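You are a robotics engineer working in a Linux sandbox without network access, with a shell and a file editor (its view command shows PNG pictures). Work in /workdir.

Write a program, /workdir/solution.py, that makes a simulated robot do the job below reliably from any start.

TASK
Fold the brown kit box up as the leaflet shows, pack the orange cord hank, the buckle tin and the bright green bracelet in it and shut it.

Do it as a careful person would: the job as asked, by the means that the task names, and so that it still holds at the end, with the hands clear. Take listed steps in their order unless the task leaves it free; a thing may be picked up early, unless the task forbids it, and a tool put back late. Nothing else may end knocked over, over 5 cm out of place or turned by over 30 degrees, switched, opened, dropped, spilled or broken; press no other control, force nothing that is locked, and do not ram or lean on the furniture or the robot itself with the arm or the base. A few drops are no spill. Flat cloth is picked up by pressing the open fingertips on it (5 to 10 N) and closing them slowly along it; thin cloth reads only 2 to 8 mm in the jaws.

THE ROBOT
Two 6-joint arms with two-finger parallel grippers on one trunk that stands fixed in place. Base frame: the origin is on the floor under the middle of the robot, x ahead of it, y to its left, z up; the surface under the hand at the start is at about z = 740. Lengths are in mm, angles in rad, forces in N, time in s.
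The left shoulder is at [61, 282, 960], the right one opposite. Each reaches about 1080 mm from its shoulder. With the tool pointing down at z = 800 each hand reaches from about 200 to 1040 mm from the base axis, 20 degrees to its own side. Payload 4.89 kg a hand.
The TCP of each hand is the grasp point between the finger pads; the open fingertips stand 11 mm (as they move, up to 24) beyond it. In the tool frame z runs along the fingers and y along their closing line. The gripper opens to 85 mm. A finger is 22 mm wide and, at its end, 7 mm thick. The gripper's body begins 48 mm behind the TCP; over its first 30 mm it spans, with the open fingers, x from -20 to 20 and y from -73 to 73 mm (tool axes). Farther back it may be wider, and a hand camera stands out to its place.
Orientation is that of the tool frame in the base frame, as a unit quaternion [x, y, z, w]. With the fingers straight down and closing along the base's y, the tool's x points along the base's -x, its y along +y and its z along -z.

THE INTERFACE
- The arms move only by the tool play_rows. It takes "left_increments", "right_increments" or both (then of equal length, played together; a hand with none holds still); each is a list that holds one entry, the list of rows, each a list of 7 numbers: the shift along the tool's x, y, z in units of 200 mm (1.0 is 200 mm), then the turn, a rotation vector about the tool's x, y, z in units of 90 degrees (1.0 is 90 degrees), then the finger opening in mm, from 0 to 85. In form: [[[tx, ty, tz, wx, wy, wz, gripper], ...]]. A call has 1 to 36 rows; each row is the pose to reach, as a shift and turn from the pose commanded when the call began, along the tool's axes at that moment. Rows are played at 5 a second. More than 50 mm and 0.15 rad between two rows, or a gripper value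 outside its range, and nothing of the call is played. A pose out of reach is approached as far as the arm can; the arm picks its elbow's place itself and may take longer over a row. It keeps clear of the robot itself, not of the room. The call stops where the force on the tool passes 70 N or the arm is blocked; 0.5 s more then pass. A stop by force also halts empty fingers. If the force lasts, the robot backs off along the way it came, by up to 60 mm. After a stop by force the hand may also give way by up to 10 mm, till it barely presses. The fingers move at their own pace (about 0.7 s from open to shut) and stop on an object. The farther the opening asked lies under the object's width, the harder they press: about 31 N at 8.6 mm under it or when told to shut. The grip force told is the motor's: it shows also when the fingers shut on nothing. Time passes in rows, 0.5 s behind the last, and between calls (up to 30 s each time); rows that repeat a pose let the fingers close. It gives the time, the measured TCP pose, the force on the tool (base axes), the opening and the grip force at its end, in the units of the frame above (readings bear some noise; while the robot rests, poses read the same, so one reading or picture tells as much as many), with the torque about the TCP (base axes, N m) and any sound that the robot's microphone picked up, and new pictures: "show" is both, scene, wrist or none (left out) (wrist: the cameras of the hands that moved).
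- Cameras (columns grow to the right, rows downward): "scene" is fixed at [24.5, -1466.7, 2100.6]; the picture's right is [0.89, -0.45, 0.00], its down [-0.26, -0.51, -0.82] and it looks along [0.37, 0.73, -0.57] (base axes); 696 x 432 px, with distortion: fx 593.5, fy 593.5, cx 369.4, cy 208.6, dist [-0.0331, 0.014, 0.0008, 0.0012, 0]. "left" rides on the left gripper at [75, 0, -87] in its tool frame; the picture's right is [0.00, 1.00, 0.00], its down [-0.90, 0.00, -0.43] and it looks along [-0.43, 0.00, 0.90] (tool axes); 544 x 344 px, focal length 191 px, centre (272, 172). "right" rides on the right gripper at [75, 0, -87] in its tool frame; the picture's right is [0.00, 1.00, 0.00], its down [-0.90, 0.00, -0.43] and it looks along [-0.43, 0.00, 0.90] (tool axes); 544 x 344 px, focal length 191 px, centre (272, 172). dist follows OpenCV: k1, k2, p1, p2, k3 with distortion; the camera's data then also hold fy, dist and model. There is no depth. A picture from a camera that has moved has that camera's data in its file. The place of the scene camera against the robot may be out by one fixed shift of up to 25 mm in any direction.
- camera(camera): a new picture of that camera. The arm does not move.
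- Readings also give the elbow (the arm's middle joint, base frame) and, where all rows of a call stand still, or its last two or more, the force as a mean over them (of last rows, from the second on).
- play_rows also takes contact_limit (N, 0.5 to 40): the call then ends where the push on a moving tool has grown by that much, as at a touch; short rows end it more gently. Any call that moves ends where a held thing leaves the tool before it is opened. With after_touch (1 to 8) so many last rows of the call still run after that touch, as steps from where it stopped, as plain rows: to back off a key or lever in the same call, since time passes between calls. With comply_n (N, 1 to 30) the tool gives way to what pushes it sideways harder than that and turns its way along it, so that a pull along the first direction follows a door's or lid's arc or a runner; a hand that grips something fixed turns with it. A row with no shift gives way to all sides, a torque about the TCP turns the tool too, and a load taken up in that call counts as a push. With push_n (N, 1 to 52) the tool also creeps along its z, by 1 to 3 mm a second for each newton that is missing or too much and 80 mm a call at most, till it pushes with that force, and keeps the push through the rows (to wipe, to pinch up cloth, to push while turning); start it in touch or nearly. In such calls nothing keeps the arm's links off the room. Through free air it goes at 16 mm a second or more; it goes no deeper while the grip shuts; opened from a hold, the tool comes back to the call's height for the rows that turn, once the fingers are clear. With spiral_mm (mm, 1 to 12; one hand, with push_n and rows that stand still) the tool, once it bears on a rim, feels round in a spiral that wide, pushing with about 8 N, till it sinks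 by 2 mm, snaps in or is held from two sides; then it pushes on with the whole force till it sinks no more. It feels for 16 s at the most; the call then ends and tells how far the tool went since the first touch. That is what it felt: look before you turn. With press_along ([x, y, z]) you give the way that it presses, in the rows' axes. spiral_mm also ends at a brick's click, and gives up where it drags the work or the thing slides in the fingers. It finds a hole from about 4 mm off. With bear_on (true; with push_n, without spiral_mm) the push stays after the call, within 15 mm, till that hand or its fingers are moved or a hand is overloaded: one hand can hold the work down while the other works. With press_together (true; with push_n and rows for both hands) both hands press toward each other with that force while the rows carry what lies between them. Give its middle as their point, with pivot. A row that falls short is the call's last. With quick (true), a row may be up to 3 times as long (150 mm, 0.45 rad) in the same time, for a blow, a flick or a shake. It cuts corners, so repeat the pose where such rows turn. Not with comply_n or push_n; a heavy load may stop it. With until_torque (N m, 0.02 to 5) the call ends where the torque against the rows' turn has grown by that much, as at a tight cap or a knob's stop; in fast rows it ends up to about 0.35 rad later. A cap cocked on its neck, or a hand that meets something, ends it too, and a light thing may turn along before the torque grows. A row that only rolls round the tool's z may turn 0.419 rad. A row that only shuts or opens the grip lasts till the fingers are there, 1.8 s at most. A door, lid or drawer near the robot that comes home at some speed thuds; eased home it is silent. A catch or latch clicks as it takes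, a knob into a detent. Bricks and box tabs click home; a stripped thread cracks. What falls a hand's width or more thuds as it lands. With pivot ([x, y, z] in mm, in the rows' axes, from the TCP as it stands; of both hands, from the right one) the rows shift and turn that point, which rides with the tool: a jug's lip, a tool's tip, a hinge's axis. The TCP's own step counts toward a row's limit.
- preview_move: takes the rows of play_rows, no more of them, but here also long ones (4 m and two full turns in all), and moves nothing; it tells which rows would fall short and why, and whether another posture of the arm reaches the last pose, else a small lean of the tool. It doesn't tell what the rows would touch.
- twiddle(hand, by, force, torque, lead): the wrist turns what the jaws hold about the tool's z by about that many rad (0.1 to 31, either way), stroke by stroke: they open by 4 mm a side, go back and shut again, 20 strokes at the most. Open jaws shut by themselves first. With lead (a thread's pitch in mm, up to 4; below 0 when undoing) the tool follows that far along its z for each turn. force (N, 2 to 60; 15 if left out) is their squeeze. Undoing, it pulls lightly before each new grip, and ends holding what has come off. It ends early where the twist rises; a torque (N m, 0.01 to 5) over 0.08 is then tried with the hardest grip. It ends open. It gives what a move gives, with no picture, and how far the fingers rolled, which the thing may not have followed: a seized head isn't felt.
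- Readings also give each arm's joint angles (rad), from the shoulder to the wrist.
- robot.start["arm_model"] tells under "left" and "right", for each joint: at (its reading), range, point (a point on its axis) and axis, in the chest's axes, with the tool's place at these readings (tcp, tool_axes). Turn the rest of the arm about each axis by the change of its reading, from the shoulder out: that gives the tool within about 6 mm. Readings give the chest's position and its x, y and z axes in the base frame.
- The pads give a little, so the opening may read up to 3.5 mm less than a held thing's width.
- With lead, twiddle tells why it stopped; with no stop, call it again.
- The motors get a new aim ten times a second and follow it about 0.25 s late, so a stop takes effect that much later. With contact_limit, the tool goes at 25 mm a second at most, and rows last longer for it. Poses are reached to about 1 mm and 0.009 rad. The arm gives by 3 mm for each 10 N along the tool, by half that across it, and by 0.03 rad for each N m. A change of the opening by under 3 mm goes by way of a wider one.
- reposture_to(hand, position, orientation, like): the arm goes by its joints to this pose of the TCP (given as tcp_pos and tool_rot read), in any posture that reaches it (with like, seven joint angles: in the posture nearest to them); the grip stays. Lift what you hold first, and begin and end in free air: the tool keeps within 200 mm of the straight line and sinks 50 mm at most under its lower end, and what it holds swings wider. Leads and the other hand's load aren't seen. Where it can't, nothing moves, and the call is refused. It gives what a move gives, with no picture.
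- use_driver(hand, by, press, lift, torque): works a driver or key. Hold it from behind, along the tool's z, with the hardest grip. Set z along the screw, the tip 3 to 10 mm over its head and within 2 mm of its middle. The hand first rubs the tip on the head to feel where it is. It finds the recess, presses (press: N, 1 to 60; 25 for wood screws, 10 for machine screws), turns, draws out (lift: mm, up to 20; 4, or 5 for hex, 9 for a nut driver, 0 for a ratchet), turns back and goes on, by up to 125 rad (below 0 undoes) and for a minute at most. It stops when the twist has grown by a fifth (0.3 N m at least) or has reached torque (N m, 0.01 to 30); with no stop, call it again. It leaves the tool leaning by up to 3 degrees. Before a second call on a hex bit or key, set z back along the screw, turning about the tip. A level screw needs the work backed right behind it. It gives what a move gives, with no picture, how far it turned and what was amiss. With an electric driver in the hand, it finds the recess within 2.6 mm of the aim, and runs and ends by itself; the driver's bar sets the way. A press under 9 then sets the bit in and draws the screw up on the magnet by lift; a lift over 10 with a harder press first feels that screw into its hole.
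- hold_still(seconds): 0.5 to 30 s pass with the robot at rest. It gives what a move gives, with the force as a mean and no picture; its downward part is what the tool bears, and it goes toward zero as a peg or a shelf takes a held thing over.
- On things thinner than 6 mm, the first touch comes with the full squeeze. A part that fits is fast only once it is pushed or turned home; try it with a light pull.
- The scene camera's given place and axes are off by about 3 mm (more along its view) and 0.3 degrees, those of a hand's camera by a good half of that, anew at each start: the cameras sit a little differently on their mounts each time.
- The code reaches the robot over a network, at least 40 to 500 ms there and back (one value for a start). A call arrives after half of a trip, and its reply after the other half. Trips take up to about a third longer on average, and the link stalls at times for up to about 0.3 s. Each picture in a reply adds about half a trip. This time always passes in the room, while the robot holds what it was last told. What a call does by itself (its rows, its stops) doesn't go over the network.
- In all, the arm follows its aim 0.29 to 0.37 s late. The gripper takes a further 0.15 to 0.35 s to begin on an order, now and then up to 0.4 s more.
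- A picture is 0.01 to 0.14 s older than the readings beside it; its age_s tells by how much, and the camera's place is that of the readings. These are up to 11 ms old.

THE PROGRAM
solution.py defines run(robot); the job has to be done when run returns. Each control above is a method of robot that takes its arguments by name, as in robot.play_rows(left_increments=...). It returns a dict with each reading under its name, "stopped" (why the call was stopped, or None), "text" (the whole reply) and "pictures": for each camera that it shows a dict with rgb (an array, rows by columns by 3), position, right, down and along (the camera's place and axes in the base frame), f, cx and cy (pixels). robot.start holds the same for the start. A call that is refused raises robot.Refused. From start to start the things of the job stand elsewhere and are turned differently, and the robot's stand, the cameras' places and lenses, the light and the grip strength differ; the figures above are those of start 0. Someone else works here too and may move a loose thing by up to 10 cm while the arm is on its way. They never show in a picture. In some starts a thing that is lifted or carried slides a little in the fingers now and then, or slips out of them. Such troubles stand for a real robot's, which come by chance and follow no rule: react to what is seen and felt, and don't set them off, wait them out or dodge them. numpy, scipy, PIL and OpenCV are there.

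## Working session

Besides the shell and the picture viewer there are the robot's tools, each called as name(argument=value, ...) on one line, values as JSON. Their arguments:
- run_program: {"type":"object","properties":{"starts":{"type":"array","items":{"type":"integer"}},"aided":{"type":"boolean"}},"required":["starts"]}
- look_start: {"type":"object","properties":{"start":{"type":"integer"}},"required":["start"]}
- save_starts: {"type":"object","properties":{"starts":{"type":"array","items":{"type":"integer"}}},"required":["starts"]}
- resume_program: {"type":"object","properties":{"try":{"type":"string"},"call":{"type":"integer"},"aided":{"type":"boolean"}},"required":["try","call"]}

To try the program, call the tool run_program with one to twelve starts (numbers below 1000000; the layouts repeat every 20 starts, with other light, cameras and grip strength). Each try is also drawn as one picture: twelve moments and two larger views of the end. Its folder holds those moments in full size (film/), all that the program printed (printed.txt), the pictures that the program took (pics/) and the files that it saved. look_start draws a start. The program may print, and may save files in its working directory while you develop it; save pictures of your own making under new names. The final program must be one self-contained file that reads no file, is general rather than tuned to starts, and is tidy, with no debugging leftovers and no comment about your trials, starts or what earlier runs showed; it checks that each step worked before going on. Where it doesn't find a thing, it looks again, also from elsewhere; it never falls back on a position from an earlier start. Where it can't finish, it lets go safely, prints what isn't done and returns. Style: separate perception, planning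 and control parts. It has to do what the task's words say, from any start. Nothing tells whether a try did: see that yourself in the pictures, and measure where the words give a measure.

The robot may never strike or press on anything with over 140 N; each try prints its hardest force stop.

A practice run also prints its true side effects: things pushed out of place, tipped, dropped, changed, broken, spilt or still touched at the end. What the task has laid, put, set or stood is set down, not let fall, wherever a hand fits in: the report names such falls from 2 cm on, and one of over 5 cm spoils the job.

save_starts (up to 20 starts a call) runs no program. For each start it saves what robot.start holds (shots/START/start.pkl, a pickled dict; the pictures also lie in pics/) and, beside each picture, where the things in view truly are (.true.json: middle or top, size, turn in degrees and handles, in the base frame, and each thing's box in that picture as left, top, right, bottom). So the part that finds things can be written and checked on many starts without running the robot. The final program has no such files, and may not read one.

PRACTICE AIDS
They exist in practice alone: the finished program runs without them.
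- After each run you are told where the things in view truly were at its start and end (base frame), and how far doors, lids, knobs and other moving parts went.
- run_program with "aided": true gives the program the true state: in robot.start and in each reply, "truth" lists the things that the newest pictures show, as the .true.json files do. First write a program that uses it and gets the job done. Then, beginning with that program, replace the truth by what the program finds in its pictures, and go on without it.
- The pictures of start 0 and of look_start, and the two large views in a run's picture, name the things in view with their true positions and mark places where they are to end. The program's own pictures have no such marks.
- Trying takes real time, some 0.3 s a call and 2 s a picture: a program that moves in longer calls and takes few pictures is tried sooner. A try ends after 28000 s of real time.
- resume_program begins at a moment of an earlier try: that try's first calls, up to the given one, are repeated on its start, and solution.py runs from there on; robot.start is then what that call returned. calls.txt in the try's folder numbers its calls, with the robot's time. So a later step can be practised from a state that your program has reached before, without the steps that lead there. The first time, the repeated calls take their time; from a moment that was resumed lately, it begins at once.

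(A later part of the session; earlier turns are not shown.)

```bash
cd /workdir && cat src/s4_job.py
```

```text
# ======================================================================================
# The job, step by step
# ======================================================================================

class Job:
    def __init__(self, robot):
        self.robot, self.arms, self.eyes = robot, Arms(robot), Eyes(robot)
        self.table_z = 740.0        # roughly, until the fingers have felt it
        self.table = self.reach = self.box = None
        self.things = {}
        self.holding = None         # the hand that holds the box down
        self.carried = None         # the grasp, while a thing is in it

    def steps(self):
        return [('finding the box and the things', self.survey),
                ('making room', self.make_room),
                ('laying the blank to hand', self.lay_out),
                ('folding the sides', self.fold_sides),
                ('folding the ears', self.fold_ears),
                ('locking the front wall', self.fold_front),
                ("folding the lid's wings and flap", self.fold_lid),
                ('raising the back wall', self.raise_back),
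                *((f'packing the {name}', lambda name=name: self.pack(name)) for name in PLACES),
                ('checking the contents', self.check_contents),
                ('shutting the lid', self.shut)]

    # ---- shared moves -----------------------------------------------------------------

    def free_hands(self):
        return [hand for hand in HANDS if hand != self.holding]

    def travel(self, goals, clearance=110):
        if self.holding in goals:
            self.holding = None
        self.arms.travel(goals, self.table_z + clearance)

    def stand_back(self, hands=HANDS):
        self.travel({hand: overview(hand, self.table_z) for hand in hands}, 150)

    def draw_back(self, hands):
        """Lets go of any card and backs the hands off along their fingers."""
        for hand in hands:
            if self.arms.width(hand) > 2:
                self.arms.grip(hand, min(85, self.arms.width(hand) + 12))
            aim = self.arms.aim[hand]
            self.arms.move(hand, aim.moved(-70 * aim.R[:, 2]), step=12)

    def persist(self, act, worked, complaint, tries=3):
        """Acts until a look shows that it worked."""
        for attempt in range(tries):
            try:
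                act(attempt)
            except Stopped:
                self.draw_back(self.free_hands())
            if worked():
                return
        raise Setback(complaint)

    # ---- looking ----------------------------------------------------------------------

    def survey(self):
        self.stand_back()
        views = self.eyes.views()
        self.table = Table(views, self.table_z)
        self.reach = Reach(self.robot.start, self.table)
        self.find_box(views)
        for name in KINDS:
            seen = [(np.linalg.norm(thing.centre - view.position), thing) for view in views
                    if (thing := find_thing(view, name, self.table_z))]
            if seen:
                self.things[name] = min(seen, key=lambda pair: pair[0])[1]
            else:
                self.search(name)

    def lookouts(self, hand):
        """Places from which this hand sees its half of the table."""
        yield overview(hand, self.table_z)
        for x, y in ((700, 40), (740, 330), (930, 330), (930, 100)):
            target = np.array([x, y * SIDE[hand], self.table_z])
            yield self.reach.first(hand, [viewpoint(target, 380, lean=lean) for lean in (0, 15, 30)])

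    def find_box(self, views, loose=()):
        """Searches these pictures for the box, and if need be takes others from elsewhere."""
        elsewhere = ((hand, pose) for hand in self.free_hands() for pose in self.lookouts(hand))
        while True:
            rough = search_box(views, self.table, self.box)
            box, found = locate_box(views, rough, loose) if rough else (None, 0)
            if found > 0.55:
                self.box = box
                return
            hand, pose = next(elsewhere, (None, None))
            if not hand:
                raise Setback('the box is not to be seen as it should be')
            self.travel({hand: pose}, 250)
            views = [self.eyes.view(hand)]
            self.stand_back([hand])

    def observe(self, *loose, hands=None):
        """Measures the box's place and the `loose` folds anew; returns how far it has moved."""
        was, views = self.box, self.eyes.views(hands or self.free_hands())
        box, found = locate_box(views, was, loose)
        if found > 0.55:
            self.box = box
        else:
            self.find_box(views, loose)
        return max(np.linalg.norm(self.box.point(0, v) - was.point(0, v)) for v in (-100, 200))

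    def watch(self, hand, v, clearance=110):
        self.travel({hand: viewpoint(self.box.point(0, v), 330)}, clearance)

    def note(self, thing):
        u, v, _ = self.box.local(thing.centre)
        floor = CARD if abs(u) < 86 and abs(v) < 76 else 0
        self.things[thing.name] = thing._replace(centre=np.array([*thing.centre[:2], self.table_z + floor]))

    def search(self, name):
        """Looks for a thing from one place after another."""
        for hand in sorted(HANDS, key=lambda hand: -SIDE[hand] * (self.things[name].centre[1] if name in self.things else 0)):
            for pose in self.lookouts(hand):
                self.travel({hand: pose}, 250)
                thing = find_thing(self.eyes.view(hand), name, self.table_z)
                if thing:
                    break
            self.stand_back([hand])
            if thing:
                return self.note(thing)
        raise Setback(f'the {name} is not to be found')

    # ---- picking up and setting down --------------------------------------------------

    def others(self, name):
        return [thing for thing in self.things.values() if thing.name != name]

    def pick(self, name):
        """Takes the thing in a hand, after a last look from just above it."""
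        for _ in range(6):
            thing = self.things[name]
            grasp = plan_grasp(thing, self.reach, obstacles(self.table, self.box, self.others(name)))
            hand, back = grasp.hand, -grasp.pose.R[:, 2]
            if self.arms.aim[OTHER[hand]].p[2] < self.table_z + 400:
                self.stand_back([OTHER[hand]])
            hover = hovering(grasp.pose)
            self.travel({hand: hover}, 150)
            seen = find_thing(self.eyes.view(hand), name, thing.centre[2], near=thing.centre)
            if not seen:
                self.search(name)
                continue
            self.note(seen)
            turn = wrap(seen.heading - thing.heading, 180) if name == 'hank' else 0
            if np.linalg.norm(seen.centre - thing.centre) > 14 or abs(turn) > 14:
                continue
            grasp = grasp._replace(heading=grasp.heading + turn)
            grasp = grasp._replace(pose=gripping_pose(name, self.things[name].centre, *grasp[2:], grasp.pose.grip))
            self.arms.move(hand, grasp.pose.moved(55 * back), rest=2)
            if not self.arms.move(hand, grasp.pose, step=5, touch=10):
                self.arms.grip(hand, 0)
                if 0.6 * KINDS[name].width < self.arms.width(hand) < min(KINDS[name].length, 1.4 * KINDS[name].width) + 3:
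                    self.carried = grasp
                    return grasp
                self.arms.grip(hand, grasp.pose.grip)
            self.arms.move(hand, hover.gripping(grasp.pose.grip), step=20)
        raise Setback(f'the {name} could not be gripped')

    def carry(self, name, points, turn=0.0):
        """Carries the thing's underside through these points, turning it after the first."""
        grasp, start = self.carried, self.things[name].centre
        turns = [rotation(UP, turn if i else 0) for i in range(len(points))]
        self.arms.move(grasp.hand, *(Pose(point + R @ (grasp.pose.p - start), R @ grasp.pose.R)
                                     for point, R in zip(points, turns)), step=20, carrying=True)

    def set_down(self, depth):
        """Lowers the carried thing until it is borne, about `depth` below, and lets it go."""
        hand = self.carried.hand
        above = self.arms.aim[hand]
        if not self.arms.move(hand, above.moved(-UP * (depth - 8)), step=5, touch=6, carrying=True):
            self.arms.move(hand, above.moved(-UP * (depth + 6)), step=1.5, touch=3, carrying=True)
        self.arms.grip(hand, min(85, self.arms.width(hand) + 9))
        self.carried = None
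        aim = self.arms.aim[hand]
        self.arms.move(hand, aim.moved(-70 * aim.R[:, 2]), step=15)

    def put(self, name, place, route, turn=0.0):
        """Carries the thing along `route`, sets it down at `place` and looks where it then lies,
        also if it slipped out on the way."""
        hand = self.carried.hand
        try:
            self.carry(name, route, turn)
            self.set_down(route[-1][2] - place[2])
        except Stopped:
            place = self.arms.measured(hand).tip
            self.let_go()
        self.arms.grip(hand, 85)
        seen = find_thing(self.eyes.view(hand), name, self.table_z, near=place)
        if seen:
            self.note(seen)
        else:
            self.search(name)

    def let_go(self):
        """Ends a carry where it is: what is still in the fingers is set down."""
        hand = self.carried.hand
        self.arms.wait(1.0)
        if self.arms.width(hand) > 8:
            self.set_down(max(10, self.arms.measured(hand).tip[2] - self.table_z))
        else:
            self.carried = None
            self.arms.move(hand, self.arms.aim[hand].moved(UP * 50), step=15)

    def park(self, name, home):
        """Sets the carried thing down where it is out of the way and easy to take."""
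        thing = self.things[name]
        spot = parking_spot(thing, self.carried, self.reach, self.table, self.box, home, self.others(name))
        self.put(name, spot, [thing.centre + UP * 30, spot + UP * 30])

    def make_room(self):
        home = work_place(self.table, self.box)
        for _ in range(8):
            name = next((name for name, thing in self.things.items()
                         if in_the_way(thing.centre, KINDS[name].length / 2, self.box, home)), None)
            if not name:
                return
            self.pick(name)
            self.park(name, home)
        raise Setback('the things could not be moved out of the way')

    # ---- holding and sliding the box --------------------------------------------------

    def lay_out(self):
        """Slides the blank to the work place, then matches the cameras to each other on it."""
        for _ in range(7):
            self.stand_back()
            self.observe()
            home = work_place(self.table, self.box)
            if np.linalg.norm(self.box.origin - home.origin) < 7 and abs(wrap(self.box.heading - home.heading)) < 2.5:
                return self.calibrate()
            if any(in_the_way(thing.centre, KINDS[name].length / 2, self.box, home) for name, thing in self.things.items()):
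                self.make_room()
                self.stand_back()
            self.slide(home)
        raise Setback('the blank would not slide to the work place')

    def slide(self, home):
        """Both hands press on the blank and draw it along."""
        places = {self.box.front_hand: -100, self.box.back_hand: 230}
        sways = {hand: next((sway for sway in (0, 12, 24) if self.reach.allows(
            hand, holder(self.box, hand, v, lean=15, sway=sway).moved(UP * 60))), 36) for hand, v in places.items()}

        def fingers(box):
            return {hand: holder(box, hand, v, lean=15, sway=sways[hand]) for hand, v in places.items()}

        self.travel({hand: pose.moved(UP * 60) for hand, pose in fingers(self.box).items()})
        if self.observe() > 15:
            return
        self.arms.play({hand: [pose.moved(UP * 15)] for hand, pose in fingers(self.box).items()})
        self.arms.press(fingers(self.box), 20)
        self.feel_table()
        steps = [fingers(box) for box in slide_steps(self.box, work_place(self.table, self.box))]
        self.arms.play({hand: [pressing(step[hand], 20) for step in steps] for hand in HANDS}, rest=2)
        self.arms.play({hand: [steps[-1][hand].moved(UP * 15)] for hand in HANDS}, step=15)
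        self.box = home

    def feel_table(self):
        """Takes the table's height from the fingers that press on the flat card."""
        heights = [pose.tip[2] - HALF_X * abs(pose.R[2, 0]) - HALF_Y * abs(pose.R[2, 1]) - CARD + 0.4
                   for hand in HANDS if self.arms.force(hand)[2] > 8 for pose in [self.arms.measured(hand)]]
        if heights:
            self.table_z = self.table.z = self.box.origin[2] = np.mean(heights)

    def calibrate(self):
        views = []
        for heading in (90, 180, 270):
            self.travel({hand: viewpoint(self.box.point(0, v), 280, heading)
                         for hand, v in ((self.box.front_hand, -110), (self.box.back_hand, 230))})
            views += self.eyes.views()
        self.box = fit_edges(views, locate_box(views, self.box)[0], calibrate=True)[0]

    def hold(self, hand, v, force, watch_at, z=CARD, lean=35, clearance=110):
        """One hand holds the box down at `v`, once a look from above shows it still there;
        the other watches."""
        for _ in range(3):
            self.watch(OTHER[hand], watch_at, clearance)
            self.travel({hand: holder(self.box, hand, v, z, lean).moved(UP * 60)}, clearance)
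            if self.observe() < 15:
                break
        pose = holder(self.box, hand, v, z, lean)
        self.arms.move(hand, pose.moved(UP * 15))
        self.arms.press({hand: pose}, force)
        self.arms.bear([hand], force)
        self.holding = hand
        self.observe()

    # ---- folding ----------------------------------------------------------------------

    def catch_edge(self, hand, crease, push, below):
        """Pushes the fingers against a flat panel's cut edge till they hold it by friction, and
        raises it a little. Returns how far they push in, and the panel's angle."""
        edge, angle = crease.point(crease.length, 0) - UP * below, np.degrees(np.arcsin(10 / crease.length))
        for attempt in range(3):
            self.travel({hand: crease.finger(edge + 9 * crease.out + UP * 12)}, 15 if attempt else 110)
            bite = 0.36 * push
            self.arms.move(hand, *(crease.finger(edge + gap * crease.out) for gap in (7, 3, -bite)), step=3, rest=3)
            for _ in range(3):
                lacking = push - self.arms.force(hand) @ crease.out
                if lacking < 2:
                    break
                bite += min(0.4 * lacking, 3)
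                self.arms.move(hand, crease.finger(edge - bite * crease.out), step=3, rest=3)
            self.arms.move(hand, *crease.lifting(bite, below, (angle / 2, angle)), step=2, rest=3)
            if self.arms.force(hand) @ crease.out > 3:
                return bite, angle
        raise Stopped('the edge slipped off the fingers')

    def fold(self, hand, fold, further):
        """Lifts a panel off the table and presses it so far over that it springs back to its place."""
        start, over = self.box.folds[fold.name], fold.over + further
        crease = Crease(self.box, fold.name, fold.pressed)
        if start < 15:
            caught = Crease(self.box, fold.name, fold.caught)
            below = 3.0 if self.table.margin(caught.point(caught.length, 0)) < 1 else 1.5
            bite, angle = self.catch_edge(hand, caught, 15, below)
            self.arms.move(hand, *caught.lifting(bite, below, np.linspace(angle, 58, 9)[1:]))
            self.arms.move(hand, *(caught.finger(caught.point(caught.length + 12, a, 0)) for a in (58, 25)), step=10)
            path = crease.pushing_over(28, over, fold.radius)
        else:
            path = crease.pushing_over(start, over, fold.radius)
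            self.travel({hand: path[0].moved(4 * crease.out)})
        self.arms.move(hand, *path, step=8, rest=1)
        for _ in range(3):
            short = path[-1].p - self.arms.measured(hand).p
            if abs(short[2]) < 0.7:
                break
            self.arms.move(hand, self.arms.aim[hand].moved(1.2 * short), rest=1)
        self.arms.wait(6)
        self.arms.move(hand, *crease.letting_up(over, fold.radius), step=15)
        drooping = {name: -32 for name, panel in PANELS.items() if panel.parent == fold.name}
        self.box = self.box.folded({fold.name: fold.rest} | drooping)

    def fold_each(self, folds, watch_at):
        hand = self.box.back_hand
        for fold in folds:
            def stands():
                self.watch(hand, watch_at)
                self.observe(fold.name)
                return self.box.folds[fold.name] >= fold.least

            self.persist(lambda attempt: self.fold(hand, fold, 4 * attempt), stands, f'the {fold.name} does not stay up')
            self.box = self.box.folded({fold.name: fold.rest})

    def fold_sides(self):
        self.hold(self.box.front_hand, -28, 40, watch_at=150)
        self.fold_each(SIDES, watch_at=150)

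    def fold_ear(self, hand, su, sv, gap):
        """Swings an ear in and squeezes it toward its side wall, so that it springs back square."""
        sweep, (astride, squeeze) = ear_sweep(self.box, su, sv), ear_pinch(self.box, su, sv, gap)
        self.travel({hand: sweep[0]}, 75)
        if self.arms.move(hand, *sweep[1:], step=10, touch=12):
            raise Stopped('the ear did not give way')
        self.arms.move(hand, *astride, step=10)
        self.arms.move(hand, *squeeze, step=4, rest=15)
        self.arms.move(hand, squeeze[-1].moved(UP * 30), squeeze[-1].moved(UP * 100), step=12)

    def fold_ears(self):
        for sv, hand in ((BACK, self.box.back_hand), (FRONT, self.box.front_hand)):
            if sv == FRONT:
                self.hold(self.box.back_hand, 40, 45, watch_at=-150)
            for su in (FAR, NEAR):
                name = ear_name(su, sv)

                def square():
                    angle = fold_by_outline([self.eyes.view(self.holding)], self.box, name, np.arange(-10, 130, 5))
                    self.box = self.box.folded({name: angle})
                    return angle >= 80

                self.persist(lambda attempt: self.fold_ear(hand, su, sv, 14 - 1.5 * attempt), square,
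                             f'the {name} does not stay in')
                self.box = self.box.folded({name: 92})

    def roll_front(self):
        """Raises the front wall, rolls the inner wall over the ears and presses its tabs home."""
        hand, box = self.box.front_hand, self.box
        if box.folds['front wall'] < 12:
            crease = Crease(box, 'front wall', length=98.5)
            bite, angle = self.catch_edge(hand, crease, 14, 1.5)
            self.arms.move(hand, *crease.lifting(bite, 1.5, np.linspace(angle, 55, 9)[1:]),
                           crease.finger(box.point(0, -110, 80)), crease.finger(box.point(0, -78, 78)), step=12, rest=12)
            self.arms.move(hand, crease.finger(box.point(0, -185, 80)), step=25)
        self.box = box.folded({'front wall': 40, 'wall top': 45, 'inner wall': 25})
        push, roll, squeeze = rolling_paths(box)
        self.travel({hand: push[0]}, 80)
        self.arms.move(hand, *push[1:], step=10)
        self.arms.move(hand, *roll, step=4, turn=0.06, rest=2)
        for pose in squeeze:
            self.arms.move(hand, pose, step=1, rest=1)
            together = self.arms.width(hand) < 11
            if together:
                break
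        self.arms.grip(hand, 16, rest=2)
        self.arms.grip(hand, 30, rest=3)
        self.arms.move(hand, self.arms.aim[hand].moved(UP * 80))
        if together:
            top = Pose.at_tip(box.point(0, -71, RIM + 0.5), box.tool(270))
            self.travel({hand: top.moved(UP * 15)})
            self.arms.press({hand: top}, 30)
            self.box = box.folded({'front wall': 90, 'wall top': 90, 'inner wall': 90})

    def fold_front(self):
        def locked():
            rolled = self.box.folds['inner wall'] == 90
            self.watch(self.box.front_hand, -150)
            self.observe('front wall', *(() if rolled else ('wall top', 'inner wall')))
            if rolled and self.box.folds['front wall'] > 80:
                self.box = self.box.folded({'front wall': 90})
                return True
            return False

        self.watch(self.box.front_hand, -150)
        self.observe()
        self.persist(lambda _: self.roll_front(), locked, 'the front wall does not lock')

    def fold_lid(self):
        self.hold(self.box.front_hand, 155, 40, watch_at=310, lean=33, clearance=130)
        self.fold_each(LID_FOLDS, watch_at=310)

    def hold_rim(self):
        self.hold(self.box.front_hand, -75, 30, watch_at=240, z=RIM, clearance=230)

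    def bend_back(self):
        """Lifts the lid by its flap till the back wall has stood upright, then bends the lid forward."""
        hand, box = self.box.back_hand, self.box
        start = box.folds['back wall']
        if start < 30:
            self.travel({hand: flap_pinch(box, start, 56, 40)})
            self.arms.move(hand, flap_pinch(box, start, 56), step=10)
            self.arms.move(hand, flap_pinch(box, start, 30), flap_pinch(box, start, 0), rest=3)
            if self.arms.width(hand) < 2:
                raise Stopped('the flap is not in the fingers')
            self.box = box.folded({'back wall': 45})
            self.arms.move(hand, *(flap_pinch(box, a, 0) for a in np.linspace(start, 90, 17)[1:]), step=12, rest=15)
            self.arms.move(hand, *(flap_pinch(box, a, 0) for a in np.linspace(90, 45, 7)[1:]), step=15)
            if self.arms.width(hand) < 2:
                raise Stopped('the flap slipped out')
            self.arms.move(hand, *[flap_pinch(box, 45, 40)] * 3, flap_pinch(box, 45, 40, 60), step=15)
        push, leave = lid_bending_paths(box)
        self.arms.move(hand, *push[:2])
        self.arms.move(hand, *push[2:], step=12, rest=15)
        self.arms.move(hand, *leave, step=25)
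        self.box = box.folded({'back wall': 46, 'lid': 21})

    def raise_back(self):
        def raised():
            self.stand_back([self.box.back_hand])
            self.observe('back wall', 'lid', hands=HANDS)
            return self.box.folds['back wall'] > 35 and self.box.folds['lid'] > 10

        self.hold_rim()
        self.persist(lambda _: self.bend_back(), raised, 'the back wall does not stay raised')
        self.stand_back()

    # ---- packing ----------------------------------------------------------------------

    def pack(self, name):
        for _ in range(6):
            grasp = self.pick(name)
            turn = wrap(heading_of(self.box.way(-1, 0)) - grasp.heading)
            if grasp.lean or grasp.sway or abs(turn) > 130:
                self.park(name, self.box)
                continue
            self.observe(hands=[OTHER[grasp.hand]])
            place = self.box.point(*PLACES[name], CARD)
            self.put(name, place, carry_route(self.box, self.things[name].centre, place), turn)
            self.stand_back([grasp.hand])
            self.observe()
            if lies_packed(self.box, self.things[name]):
                return
        raise Setback(f'the {name} does not lie in the box as it should')

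    def check_contents(self):
        hand = self.box.front_hand
        for _ in range(3):
            self.watch(hand, -15, 230)
            view = self.eyes.view(hand)
            self.stand_back([hand])
            seen = {name: find_thing(view, name, self.table_z + CARD, near=self.box.origin) for name in PLACES}
            missing = [name for name, thing in seen.items() if not (thing and lies_packed(self.box, thing))]
            if not missing:
                return
            for name in missing:
                self.search(name)
                if not lies_packed(self.box, self.things[name]):
                    self.pack(name)

    # ---- shutting ---------------------------------------------------------------------

    def tuck(self):
        """The back hand bends the lid down while the front hand guides the flap in behind the wall."""
        self.hold_rim()
        box, move = self.box, self.arms.move
        front, back = box.front_hand, box.back_hand
        approach = lid_approach(box)
        self.travel({back: approach[0]}, 230)
        move(back, *approach[1:3], turn=0.1)
        move(back, *approach[3:], step=10, turn=0.08)
        move(back, lid_straddle(box, 25, (90, 32)), lid_straddle(box, 40, (78.5, 28)),
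             lid_straddle(box, 51, (78.5, 29)), step=7, turn=0.06, rest=2)
        self.holding = None
        move(front, holder(box, front, -75, RIM + 4), *(pusher(box, v, z, 35) for v, z in ((-92, 70), (-98, 55), (-95, 34))), step=14)
        move(front, pusher(box, -78, 32, 35), step=4, rest=1)
        move(back, lid_straddle(box, 58, (77.5, 38)), lid_straddle(box, 70), step=4, turn=0.05, rest=2)
        move(front, *flap_sweep(box), step=3, rest=2)
        move(back, lid_straddle(box, 74), lid_straddle(box, 78), step=2, turn=0.03, rest=2)
        move(front, pusher(box, -64, 56.5, 20), step=3)
        move(back, lid_straddle(box, 82), step=2, turn=0.03, rest=1)
        move(front, pusher(box, -100, 62, 20), step=5, rest=3)
        self.box = likeliest([self.eyes.view(front)], lid_states(box, *FLAP_IN, *FLAP_OUT), steps=(4, 2))

    def press_lid(self):
        box, front = self.box, self.box.front_hand
        self.travel({front: pusher(box, -28, 92, 20)}, 110)
        self.arms.move(front, pusher(box, -28, 55, 20), step=2, rest=25)

    def shut(self):
        def flap_is_in():
            return lid_end(self.box)[1] < 90 and self.box.folds['flap'] > 80

        def close(_):
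            if not flap_is_in():
                self.tuck()
            if flap_is_in():
                self.press_lid()
            for hand, away in ((self.box.back_hand, 60), (self.box.front_hand, -60)):
                self.arms.move(hand, self.arms.aim[hand].moved(self.box.way(0, away, 80)), step=8)

        def is_shut():
            self.stand_back([self.box.back_hand])
            self.travel({self.box.front_hand: viewpoint(self.box.point(0, -40, 25), 220, lean=35)}, 230)
            self.arms.wait(5)
            self.box = likeliest(self.eyes.views(), lid_states(self.box, *LID_SHUT, *FLAP_IN, *LID_SPRUNG))
            self.observe()
            self.stand_back()
            return lid_end(self.box)[1] < RIM + 8

        self.persist(close, is_shut, 'the lid does not stay shut', tries=5)

    def give_up(self):
        """Sets down what is carried and takes the hands clear."""
        if self.carried:
            self.let_go()
        self.draw_back([hand for hand in HANDS if self.arms.aim[hand].p[2] < self.table_z + 200])
        self.stand_back()


def run(robot):
    job = Job(robot)
    steps = job.steps()
    for number, (what, step) in enumerate(steps):
        try:
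            step()
        except (Setback, robot.Refused) as reason:
            print(f'Stopped while {what}: {reason}. Not done:', ', '.join(name for name, _ in steps[number:]))
            try:
                job.give_up()
            except (Setback, robot.Refused) as reason:
                print(f'The hands could not be taken clear: {reason}')
            return
    print('The box is folded, packed and shut.')
```

```bash
cd /workdir && cat src/s1_perception.py
```

```text
# ======================================================================================
# Perception: the table, the box and the things, from the hand cameras
# ======================================================================================

MAP_STEP = 2.0
MAP_X, MAP_Y = np.arange(400, 1250, MAP_STEP), np.arange(-750, 750, MAP_STEP)


def log_colours(picture):
    return np.log(cv2.GaussianBlur(picture['rgb'].astype(np.float32), (0, 0), 0.5) + 12)


def table_tint(picture):
    """The table's colour in this camera: what is clearly bluer than the black gripper."""
    logs = log_colours(picture)
    warmth = logs[..., 0] - logs[..., 2]
    return np.median(logs[warmth <= max(np.median(warmth[-12:]) - 0.2, warmth.min())], axis=0)


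def sample(image, pixels, outside=np.nan):
    """Values of `image` at an array of pixel places."""
    pixels = pixels.astype(np.float32)
    return cv2.remap(image.astype(np.float32), pixels[..., 0], pixels[..., 1], cv2.INTER_LINEAR,
                     borderMode=cv2.BORDER_CONSTANT, borderValue=outside)


def disc(radius):
    return cv2.getStructuringElement(cv2.MORPH_ELLIPSE, (2 * radius + 1,) * 2)


class View:
    """A hand camera's picture, its colours told against the table's."""

    def __init__(self, picture, hand, tint, mount):
        self.hand, self.mount = hand, mount
        self.position, self.f = np.array(picture['position'], float), picture['f']
        self.axes = np.array([picture['right'], picture['down'], picture['along']], float)
        self.centre = np.array([picture['cx'], picture['cy']]) - 0.5
        logs = log_colours(picture) - tint
        self.warmth = logs[..., 0] - logs[..., 2]
        self.green = logs[..., 1] - (logs[..., 0] + logs[..., 2]) / 2
        self.light = logs.mean(2)
        self.contrast = np.exp(logs[..., 0]) - np.exp(logs[..., 2] + 0.36)
        self.table = (self.warmth < 0.17) & (np.abs(self.green) < 0.12)
        self.card = (self.warmth > 0.63) & (self.warmth < 1.25) & (np.abs(self.green - 0.04) < 0.09)
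        dark = (self.light < -0.55) & (np.abs(self.warmth - 0.35) < 0.17) & (self.green < 0.09)
        self.hidden = cv2.dilate(cv2.morphologyEx(dark.astype(np.uint8), cv2.MORPH_OPEN, disc(2)), disc(3)) > 0
        self.evidence = np.where(self.card, 1.0, np.where(self.hidden, 0.0, -1.0)).astype(np.float32)

    def project(self, points):
        """Pixel places of points; `mount` is the camera's small shift and turn on its bracket."""
        local = (points - self.position) @ self.axes.T - self.mount[:3]
        local = local + np.cross(local, np.radians(self.mount[3:]))
        return self.centre + self.f * local[..., :2] / np.maximum(local[..., 2:], 10.0)

    def from_above(self, image, xs, ys, z, outside=0.0):
        """`image` laid out on the level plane at height `z`; rows go with x, columns with y."""
        x, y = np.meshgrid(xs, ys, indexing='ij')
        return sample(image, self.project(np.dstack([x, y, np.full_like(x, z)])), outside)

    def silhouette(self, faces):
        mask = np.zeros(self.card.shape, np.uint8)
        corners = np.round(self.project(np.vstack(faces)) * 8).astype(np.int32)
        for polygon in np.split(corners, np.cumsum([len(face) for face in faces])[:-1]):
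            cv2.fillPoly(mask, [polygon], 1, shift=3)
        return mask


def outline_samples(panel, spacing=4.0):
    """Points along a panel's outline (flat), the way it runs there, and which are off its crease."""
    points, ways = [], []
    corners = np.array([(u, v, 0.0) for u, v in panel.outline])
    for a, b in zip(corners, np.roll(corners, -1, axis=0)):
        length = np.linalg.norm(b - a)
        for part in np.arange(2.5, length - 2.0, spacing) / length:
            points.append(a + part * (b - a))
            ways.append((b - a) / length)
    return np.array(points), np.array(ways), (np.array(points) - [*panel.hinge, 0]) @ towards(panel.out) > 1


SAMPLES = {name: outline_samples(panel) for name, panel in PANELS.items()}


def edge_points(box):
    """The outline samples of all panels in the base frame, as [face, sample], and their ways."""
    points, ways = [], []
    for name, (R, shift) in box.frames().items():
        flat, way, _ = SAMPLES[name]
        points.append([flat @ R.T + shift + z * R[:, 2] for z in (-CARD / 2, CARD / 2)])
        ways.append(way @ R.T)
    return np.concatenate(points, axis=1), np.vstack(ways)


def across(view, points, ways):
    """Pixel places of points on an edge, and the unit normals to the edge in the picture."""
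    pixels = view.project(points)
    run = view.project(points + ways) - pixels
    return pixels, run[..., ::-1] * [1, -1] / np.maximum(np.linalg.norm(run, axis=-1, keepdims=True), 1e-6)


def agreement(views, box):
    """Card pixels within the box's silhouette, less those that show something else."""
    faces = box.faces()
    return sum(float(view.evidence[view.silhouette(faces) > 0].sum()) for view in views)


def varied(box, loose, change):
    """The box with its x, y, heading and `loose` folds changed by these amounts."""
    folds = {name: box.folds[name] + angle for name, angle in zip(loose, change[3:])}
    return Box(box.origin + [*change[:2], 0], box.heading + change[2], box.folds | folds)


def climb(views, box, loose=(), steps=(32, 16, 8, 4, 2)):
    """Moves and folds the model, step by step, for as long as it covers the card better."""
    best = agreement(views, box)
    ways = np.diag([1.0, 1.0, 0.4] + [2.0] * len(loose))
    for step in steps:
        better = True
        while better:
            better = False
            for change in (*(step * ways), *(-step * ways)):
                trial = varied(box, loose, change)
                score = agreement(views, trial)
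                if score > best + 2:
                    box, best, better = trial, score, True
    return best, box


def likeliest(views, boxes, steps=(24, 10, 4, 2)):
    """Of these guesses, the one that covers the card best once it is moved into place."""
    return max((climb(views, box, steps=steps) for box in boxes), key=lambda pair: pair[0])[1]


Matches = namedtuple('Matches', 'face index normal seen expected')


def match_edges(view, box, span):
    """Pairs points of the model's silhouette with the edge of the card within `span` pixels."""
    points, ways = edge_points(box)
    pixels, normals = across(view, points, ways)
    mask = view.silhouette(box.faces())
    normal = np.vstack([normals[0], -normals[0]])
    index = np.tile(np.arange(len(ways)), 2)
    face = (np.sum((pixels[1] - pixels[0])[index] * normal, axis=1) > 0).astype(int)
    pixel = pixels[face, index]

    def profile(image, offsets):
        return sample(image, pixel[:, None] + np.multiply.outer(offsets, normal).swapaxes(0, 1))

    cover = profile(mask, np.array([-4, -2, 2, 3.5, 5.5]))
    offsets = np.arange(-span - 3, span + 3.1, 0.5)
    keep = (cover[:, :2] > 0.9).all(1) & (cover[:, 2:] < 0.1).all(1) & (profile(view.hidden, offsets) == 0).all(1)
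    if not keep.any():
        return Matches(face[keep], index[keep], normal[keep], pixel[keep], 0)
    face, index, normal, pixel = face[keep], index[keep], normal[keep], pixel[keep]
    windows = np.lib.stride_tricks.sliding_window_view
    warmth, contrast = (windows(profile(image, offsets), 13, axis=1) for image in (view.warmth, view.contrast))
    inside, outside = warmth[..., :5].mean(2), warmth[..., -5:].mean(2)
    fits = (inside > 0.62) & (outside < 0.6) & (inside - outside > 0.13)
    sharp = np.minimum(warmth[..., 3:6].mean(2), 0.8) - warmth[..., 7:10].mean(2)
    best = np.argmax(np.where(fits, sharp, -1), axis=1)
    rows = np.arange(len(best))
    step = contrast[rows, best]
    high, low = step[:, :4].mean(1, keepdims=True), step[:, -4:].mean(1, keepdims=True)
    share = np.clip((step[:, 3:10] - low) / np.maximum(high - low, 0.02), 0, 1)
    offset = offsets[best + 6] + 0.5 * share.sum(1) - 1.75
    found = fits[rows, best]
    return Matches(face[found], index[found], normal[found], (pixel + offset[:, None] * normal)[found], len(best))


def fit_edges(views, box, loose=(), calibrate=False):
    """Fits the box's place and `loose` folds to the card's edges, and with `calibrate` also the
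    cameras' mounts. Returns the box and the share of its visible outline that was found."""
    mounts = list({view.hand: view.mount for view in views}.values()) if calibrate else []
    spread = np.array([5.0, 5.0, 2.0] + [6.0] * len(loose) + [1.5, 1.5, 1.5, 0.15, 0.15, 0.15] * len(mounts))
    change = np.concatenate([np.zeros(3 + len(loose)), *mounts])

    def misses(change):
        for mount, values in zip(mounts, change[3 + len(loose):].reshape(-1, 6)):
            mount[:] = values
        points = edge_points(varied(box, loose, change))[0]
        return np.concatenate([np.sum((view.project(points[m.face, m.index]) - m.seen) * m.normal, axis=1)
                               for view, m in zip(views, matches)])

    for span in (6, 3, 2):
        matches = [match_edges(view, varied(box, loose, change), span) for view in views]
        for _ in range(4):
            slopes = np.column_stack([misses(change + 0.01 * way) for way in np.eye(len(change))])
            miss = misses(change)
            slopes = (slopes - miss[:, None]) / 0.01
            weighted = slopes.T / (1 + (3 * miss / span) ** 2)
            change = change - np.linalg.solve(weighted @ slopes + np.diag(spread ** -2),
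                                              weighted @ miss + change / spread ** 2)
    found = np.sum(np.abs(misses(change)) < 1.2) / max(60, sum(m.expected for m in matches))
    return varied(box, loose, change), found


def search_box(views, table, former=None):
    """The box's rough place: the model is tried in all headings on the largest patch of card
    over the table. A box that was seen before keeps its folds, and roughly its heading."""
    card = sum(view.from_above(view.card, MAP_X, MAP_Y, table.z) for view in views) > 0.5
    count, _, stats, centres = cv2.connectedComponentsWithStats((card & table.top).astype(np.uint8))
    if count < 2:
        return None
    column, row = centres[1 + np.argmax(stats[1:, cv2.CC_STAT_AREA])]
    middle = np.array([MAP_X[int(row)], MAP_Y[int(column)], table.z])
    headings, folds = (former.heading + np.arange(-30, 31, 15), former.folds) if former else (range(5, 360, 15), {})
    trials = [Box(middle - 50 * towards(heading), heading, folds) for heading in headings]
    return likeliest(views, sorted(trials, key=lambda box: -agreement(views, box))[:6])


def locate_box(views, box, loose=()):
    """The box's place and `loose` folds, from a guess; also the share of its outline found.
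    A raised back wall and lid sag with time, so they are always fitted anew."""
    free = [*loose, *(name for name in ('back wall', 'lid') if box.folds['back wall'] > 10 and name not in loose)]
    fitted, found = fit_edges(views, box, free)
    if found < 0.75:
        fitted = climb(views, box)[1]
    for name in loose:
        expected = box.folds[name]
        angle = max(np.arange(0.0, 100.0, 6.0), key=lambda angle: (
            agreement(views, fitted.folded({name: angle})) - 1.5 * abs(angle - expected)))
        if abs(angle - fitted.folds[name]) > 9:
            fitted = fitted.folded({name: angle})
    if free and found < 0.75:
        fitted = climb(views, fitted, free, steps=(4, 2))[1]
    return fit_edges(views, fitted, free)


def fold_by_outline(views, box, name, angles):
    """Of `angles`, the fold at which the panel's cut edges lie on the clearest edges in the
    pictures. This also tells panels that stand in front of other card."""
    flat, way, cut = SAMPLES[name]
    scores = []
    for angle in angles:
        R, shift = box.folded({name: angle}).frames()[name]
        steps = []
        for view in views:
            pixels, normals = across(view, flat[cut] @ R.T + shift, way[cut] @ R.T)
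            line = pixels[:, None] + np.multiply.outer(np.arange(-3, 3.1), normals).swapaxes(0, 1)
            step = np.ptp(sample(view.light, line), axis=1) + np.ptp(sample(view.warmth, line), axis=1)
            steps += list(np.minimum(step, 0.5)[(sample(view.hidden, line) == 0).all(1)])
        scores.append(sum(steps) / (len(steps) + 8))
    return angles[int(np.argmax(scores))]


class Table:
    """The table top: its height, its extent, and the foot of whatever large stands on it."""

    def __init__(self, views, z):
        def seen(images):
            return np.max([view.from_above(image, MAP_X, MAP_Y, z) for view, image in zip(views, images)], 0) > 0.5

        self.z = z
        bare = cv2.morphologyEx(seen(view.table for view in views).astype(np.uint8), cv2.MORPH_OPEN, disc(3))
        count, labels, stats, _ = cv2.connectedComponentsWithStats(bare)
        cells = cv2.findNonZero(np.isin(labels, 1 + np.nonzero(stats[1:, cv2.CC_STAT_AREA] > 2500)[0]).astype(np.uint8))
        if cells is None:
            raise Setback('the table is not to be seen')
        self.top = cv2.fillConvexPoly(np.zeros_like(bare), cv2.convexHull(cells), 1) > 0
        self.inset = MAP_STEP * cv2.distanceTransform(np.pad(self.top, 1).astype(np.uint8), cv2.DIST_L2, 3)[1:-1, 1:-1]
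        rows, columns = np.nonzero(self.top)
        self.near_edge = MAP_X[rows.min()]
        self.left_end = MAP_Y[columns[MAP_X[rows] < 900].max()]
        pale = seen((view.warmth > 0.2) & (view.warmth < 0.6) & (view.light > -0.1) for view in views)
        pale = cv2.morphologyEx((pale & (self.inset > 10) & (bare == 0)).astype(np.uint8), cv2.MORPH_CLOSE, disc(3))
        rows, columns = np.nonzero(cv2.morphologyEx(pale, cv2.MORPH_OPEN, np.ones((5, 35), np.uint8))[::4, ::4])
        self.clutter = np.column_stack([MAP_X[4 * rows], MAP_Y[4 * columns], np.full(len(rows), z)])

    def margin(self, p):
        """How far a point lies within the table's edge."""
        return self.inset[np.abs(MAP_X - p[0]).argmin(), np.abs(MAP_Y - p[1]).argmin()]


def thing_mask(view, name):
    """The pixels that have this thing's colour."""
    if name == 'tin':
        return (view.warmth > 0.25) & (view.warmth < 0.63) & (view.green < 0.36) & ~view.hidden
    if name == 'hank':
        return (view.warmth > 1.15) & (view.green < 0.02)
    return (view.green > 0.29) & (view.warmth < 0.6)


def find_thing(view, name, z, near=None, within=160.0):
    """The thing as this picture shows it, whole and lying at height `z`, or None."""
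    kind, step = KINDS[name], 2.0 if near is None else 1.0
    xs, ys = (MAP_X, MAP_Y) if near is None else (np.arange(c - within, c + within, step) for c in near[:2])
    level = z + kind.height * (0.8 if name == 'tin' else 0.55)
    mask = (view.from_above(thing_mask(view, name), xs, ys, level) > 0.5).astype(np.uint8)
    ground = view.from_above(view.table | view.card, xs, ys, level)
    hidden = view.from_above(view.hidden, xs, ys, level, outside=1.0)
    mask = cv2.morphologyEx(mask, cv2.MORPH_CLOSE, disc(int(3 / step)))
    if name == 'tin':
        mask = cv2.morphologyEx(mask, cv2.MORPH_OPEN, disc(int(8 / step)))
    found = []
    for contour in cv2.findContours(mask, cv2.RETR_EXTERNAL, cv2.CHAIN_APPROX_NONE)[0]:
        if len(contour) * step < 100:
            continue
        body = cv2.fillConvexPoly(np.zeros_like(mask), cv2.convexHull(contour), 1)
        rows, columns = np.nonzero(body)
        points = np.column_stack([xs[rows], ys[columns]])
        ways = np.linalg.eigh(np.cov(points.T))[1][:, ::-1]
        length, width = np.ptp(points @ ways, axis=0)
        ring = (cv2.dilate(body, disc(int(11 / step))) > cv2.dilate(body, disc(int(5 / step))))
        odd = abs(length - kind.length) + abs(width - kind.width)
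        if odd < 28 and length > 0.85 * kind.length and ground[ring].mean() > 0.6 and hidden[ring].mean() < 0.15:
            found.append((odd, Thing(name, np.array([*points.mean(0), z]), heading_of(ways[:, 0]))))
    return min(found, key=lambda pair: pair[0])[1] if found else None


class Eyes:
    """Takes pictures, and keeps what is known of each hand camera."""

    def __init__(self, robot):
        self.robot = robot
        self.tints = {}
        self.mounts = {hand: np.zeros(6) for hand in HANDS}

    def view(self, hand):
        picture = self.robot.camera(camera=hand)['pictures'][hand]
        if hand not in self.tints:
            self.tints[hand] = table_tint(picture)
        return View(picture, hand, self.tints[hand], self.mounts[hand])

    def views(self, hands=HANDS):
        return [self.view(hand) for hand in hands]
```

```bash
cd /workdir && cat src/z_debug.py src/x_trace.py src/x_roll.py; cat dbg.sh brief.sh; ls; ls runs 2>/dev/null | tail; ls tries 2>/dev/null | tail
```

```text
# ---- DEV ONLY ----
import time as _time, traceback as _tb, pickle as _pk
np.set_printoptions(precision=1, suppress=True, linewidth=200)
class D:
    T = {}; now = {}; n = 0; log = []; clock = 0; pics = 0
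_NAMES = {'hank': 'orange cord hank', 'tin': 'buckle tin', 'bracelet': 'bright green bracelet'}
_out = open('dbg.txt', 'w')
def _p(*a): print(f'#{D.n} {D.clock:.0f}s', *a, file=_out, flush=True)
def _sh(k): return ''.join(w[0] for w in k.split()) if len(k.split()) > 1 else k
def _ang(): return ' '.join(f"{_sh(k)}={t['now']:.0f}" for k, t in sorted(D.now.items()) if 'now' in t and abs(t['now']) > 2)
class _Robot:
    def __init__(self, robot): self._r = robot; self.start = robot.start; self.Refused = robot.Refused
    def __getattr__(self, k):
        def call(**a):
            o = getattr(self._r, k)(**a); D.n += 1; D.clock = o.get('clock', D.clock)
            if o.get('truth'):
                D.now = {t['name'].replace('brown kit box ', '').replace('brown kit box', 'box'): t for t in o['truth']}; D.T.update(D.now)
            if k == 'camera': D.log.append(dict(n=D.n, cam=a['camera'], truth=D.now if o.get('truth') else None))
            head = ' '.join(l for l in o['text'].split('clock:')[0].strip().split('\n') if 'joints allow' not in l) if k == 'play_rows' else ''
            tail = [l for l in o['text'].split('\n') if 'heard' in l]
            st = o.get('stopped') or ''
            if head or tail or (st and 'as was asked' not in st): _p('>>', head[:150], *tail, st.split(';')[0][11:120])
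            return o
        return call
def _wrap(cls, name, after):
    f = getattr(cls, name)
    def g(self, *a, **k):
        try: r = f(self, *a, **k)
        except Setback as e:
            if not hasattr(e, 'told'): e.told = 1; _p('!!', name, e)
            raise
        after(self, r, *a, **k); return r
    setattr(cls, name, g)
_lb = locate_box
def locate_box(views, box, loose=()):
    b, q = _lb(views, box, loose); s = ''
    D.log.append(dict(n=D.n, fit=[v.hand for v in views], guess=(box.origin, box.heading, box.folds), got=(b.origin, b.heading, b.folds), loose=loose, mounts={v.hand: v.mount.copy() for v in views}))
    if 'box' in D.now:
        t = D.now['box']; s = f"err{(b.axes.T @ (b.origin - t['centre']))[:2]} {wrap(b.heading - 90 - t['yaw']):.1f} t{t['tilt']}"
    _p('box', ''.join(v.hand[0] for v in views), b.origin[:2], f'{b.heading:.1f} q{q:.2f}', s, *[f'{_sh(k)}:{b.folds[k]:.0f}' for k in loose], '|' + _ang() if loose else '')
    return b, q
_fo = fold_by_outline
def fold_by_outline(views, box, name, angles):
    a = _fo(views, box, name, angles); _p('ear', _sh(name), a, '|', _ang()); return a
_ft = find_thing
def find_thing(view, name, z, near=None, **k):
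    t = _ft(view, name, z, near, **k); tr = D.now.get(_NAMES[name])
    if near is not None or t is None:
        _p('thing', name, view.hand[0], None if t is None else t.centre[:2], '' if not tr else f"true {tr['centre']} tilt{tr['tilt']}" if t is None else f"err{t.centre[:2] - tr['centre'][:2]} z{tr['centre'][2]:.0f} tilt{tr['tilt']}" + (f" {wrap(t.heading - tr['yaw'], 180):.0f}" if name == 'hank' else ''))
    return t
_wrap(Job, 'survey', lambda j, r: _p('table', j.table.near_edge, j.table.left_end, len(j.table.clutter), {n: t.centre[:2] for n, t in j.things.items()}))
_wrap(Job, 'pick', lambda j, r, name: _p('picked', name, r.hand, np.round(r[2:]), 'w', j.arms.width(r.hand)))
_wrap(Job, 'feel_table', lambda j, r: _p('felt %.2f' % j.table_z))
_wrap(Job, 'calibrate', lambda j, r: _p('calib', j.box.origin, '%.2f' % j.box.heading, *[np.round(m * [1, 1, 1, 10, 10, 10], 1) for m in j.eyes.mounts.values()]))
for _n in ('fold', 'fold_ear', 'roll_front', 'bend_back', 'tuck', 'press_lid', 'put', 'set_down', 'carry'): _wrap(Job, _n, lambda j, r, *a, **k: None)
D.trace = None
def _traced(name, cam):
    f = getattr(Job, name)
    def g(self, *a, **k):
        D.trace = (self, cam); _p('--', name)
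        try: return f(self, *a, **k)
        finally: D.trace = None
    setattr(Job, name, g)
_play = Arms.play
def _tplay(self, paths, **k):
    r = _play(self, paths, **k)
    if D.trace:
        j, cam = D.trace; b = j.box; last = self.last; s = ''
        for h in HANDS:
            m = self.measured(h)
            if h in paths or np.linalg.norm(self.force(h)) > 1.5: s += f" {'F' if h == b.front_hand else 'B'}{'*' if h in paths else ''}{b.local(m.p + tip_reach(self.width(h)) * m.R[:, 2])[1:]} f{(b.axes.T @ self.force(h))[1:]} w{self.width(h):.1f}"
        if cam and min(self.aim[h].tip[2] for h in paths) < 840:
            self.robot.camera(camera=getattr(b, cam)); t = D.now.get('box')
            s += ' | ' + ' '.join(f"{_sh(k)}={t['now']:.0f}" for k, t in sorted(D.now.items()) if k in D.show) + (f" box{b.local(t['centre'])[:2]} t{t['tilt']}" if t else '')
        _p(s)
    return r
Arms.play = _tplay
D.show = ('front wall', 'wall top', 'inner wall', 'back wall', 'lid', 'lid flap')
_run = run
def run(robot):
    try: _run(_Robot(robot))
    except Exception: print(_tb.format_exc()[-1500:])
    _pk.dump(D.log, open('log.pkl', 'wb')); _p('end', _ang(), 'cpu %.0f' % _time.process_time())

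_traced('roll_front', None); _traced('tuck', 'front_hand'); _traced('press_lid', 'front_hand')

_traced('roll_front', 'back_hand')
OFF = -2.5
def _run(robot):
    j = Job(robot); robot.camera(camera='left'); robot.camera(camera='right'); t = D.T['box']; j.table_z = 739.7
    f = {side_name(s): 90 for s in (-1, 1)} | {ear_name(s, e): 92 for s in (-1, 1) for e in (-1, 1)}
    b = Box([*t['centre'][:2], 739.7], t['yaw'] + 90, f); j.box = Box(b.point(0, OFF), b.heading, f); j.holding = b.back_hand
    j.arms.aim[b.back_hand] = j.arms.aim[b.back_hand].moved(-UP * 20)
    j.roll_front()
#!/bin/bash
# dbg.sh run [from] [to]
sed 's/  */ /g; s/\[ /[/g; s/ \]/]/g; s/\.\]/]/g; s/\. / /g; s/array//g; s/: the held thing left the tool/ LEFT/; s/ t0 *$//' /workdir/runs/$1/dbg.txt | awk -v a=${2:-0} -v b=${3:-9999} '{n=substr($1,2)+0} n>=a && n<=b {$2=""; print}' | cut -c1-180
#!/bin/bash
# brief.sh run : only the unusual lines
python3 - "$@" <<'P'
import re,sys,subprocess
for run in sys.argv[1:]:
    out=[]; n=0
    for l in subprocess.run(['/workdir/dbg.sh',run],capture_output=True,text=True).stdout.split('\n'):
        l=re.sub(r'\s+',' ',l).strip(); w=l.split(' ')
        if len(w)<2: continue
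        if w[1]=='box':
            m=re.search(r'err\[(\S+) (\S+)\] (\S+)',l); q=float(re.search(r' q(\S+)',l).group(1))
            if q<0.6 or (m and int(w[0][1:])>75 and (max(abs(float(m.group(1))),abs(float(m.group(2))))>3.2 or abs(float(m.group(3)))>1.2)): out.append(l.split('|')[0])
        elif w[1]=='thing':
            m=re.search(r'err\[(\S+) (\S+)\]',l)
            if ('None' in l and int(w[0][1:])>4) or (m and max(abs(float(m.group(1))),abs(float(m.group(2))))>4.5) or re.search('tilt[1-9]',l): out.append(l)
        elif w[1]=='ear':
            if not 85<=int(w[3])<=100: out.append(l.split('|')[0])
        elif w[1]=='picked': out.append(w[0]+' '+w[2][0]+w[3][0]+''.join(x+' ' for x in w[4:7] if '[180 0 0]' not in l).strip())
        elif w[1] in('!!','--') or (w[1]=='>>' and 'LEFT' not in l): out.append(l)
    print(run,'; '.join(out))
P
__pycache__
brief.sh
dbg.sh
dev
mk.sh
pics
runs
shots
solution.py
src
start0
tmp
035_start4
036_start1
036_start4
037_start1
037_start4
038_start17
038_start18
038_start3
038_start7
039_start18
```

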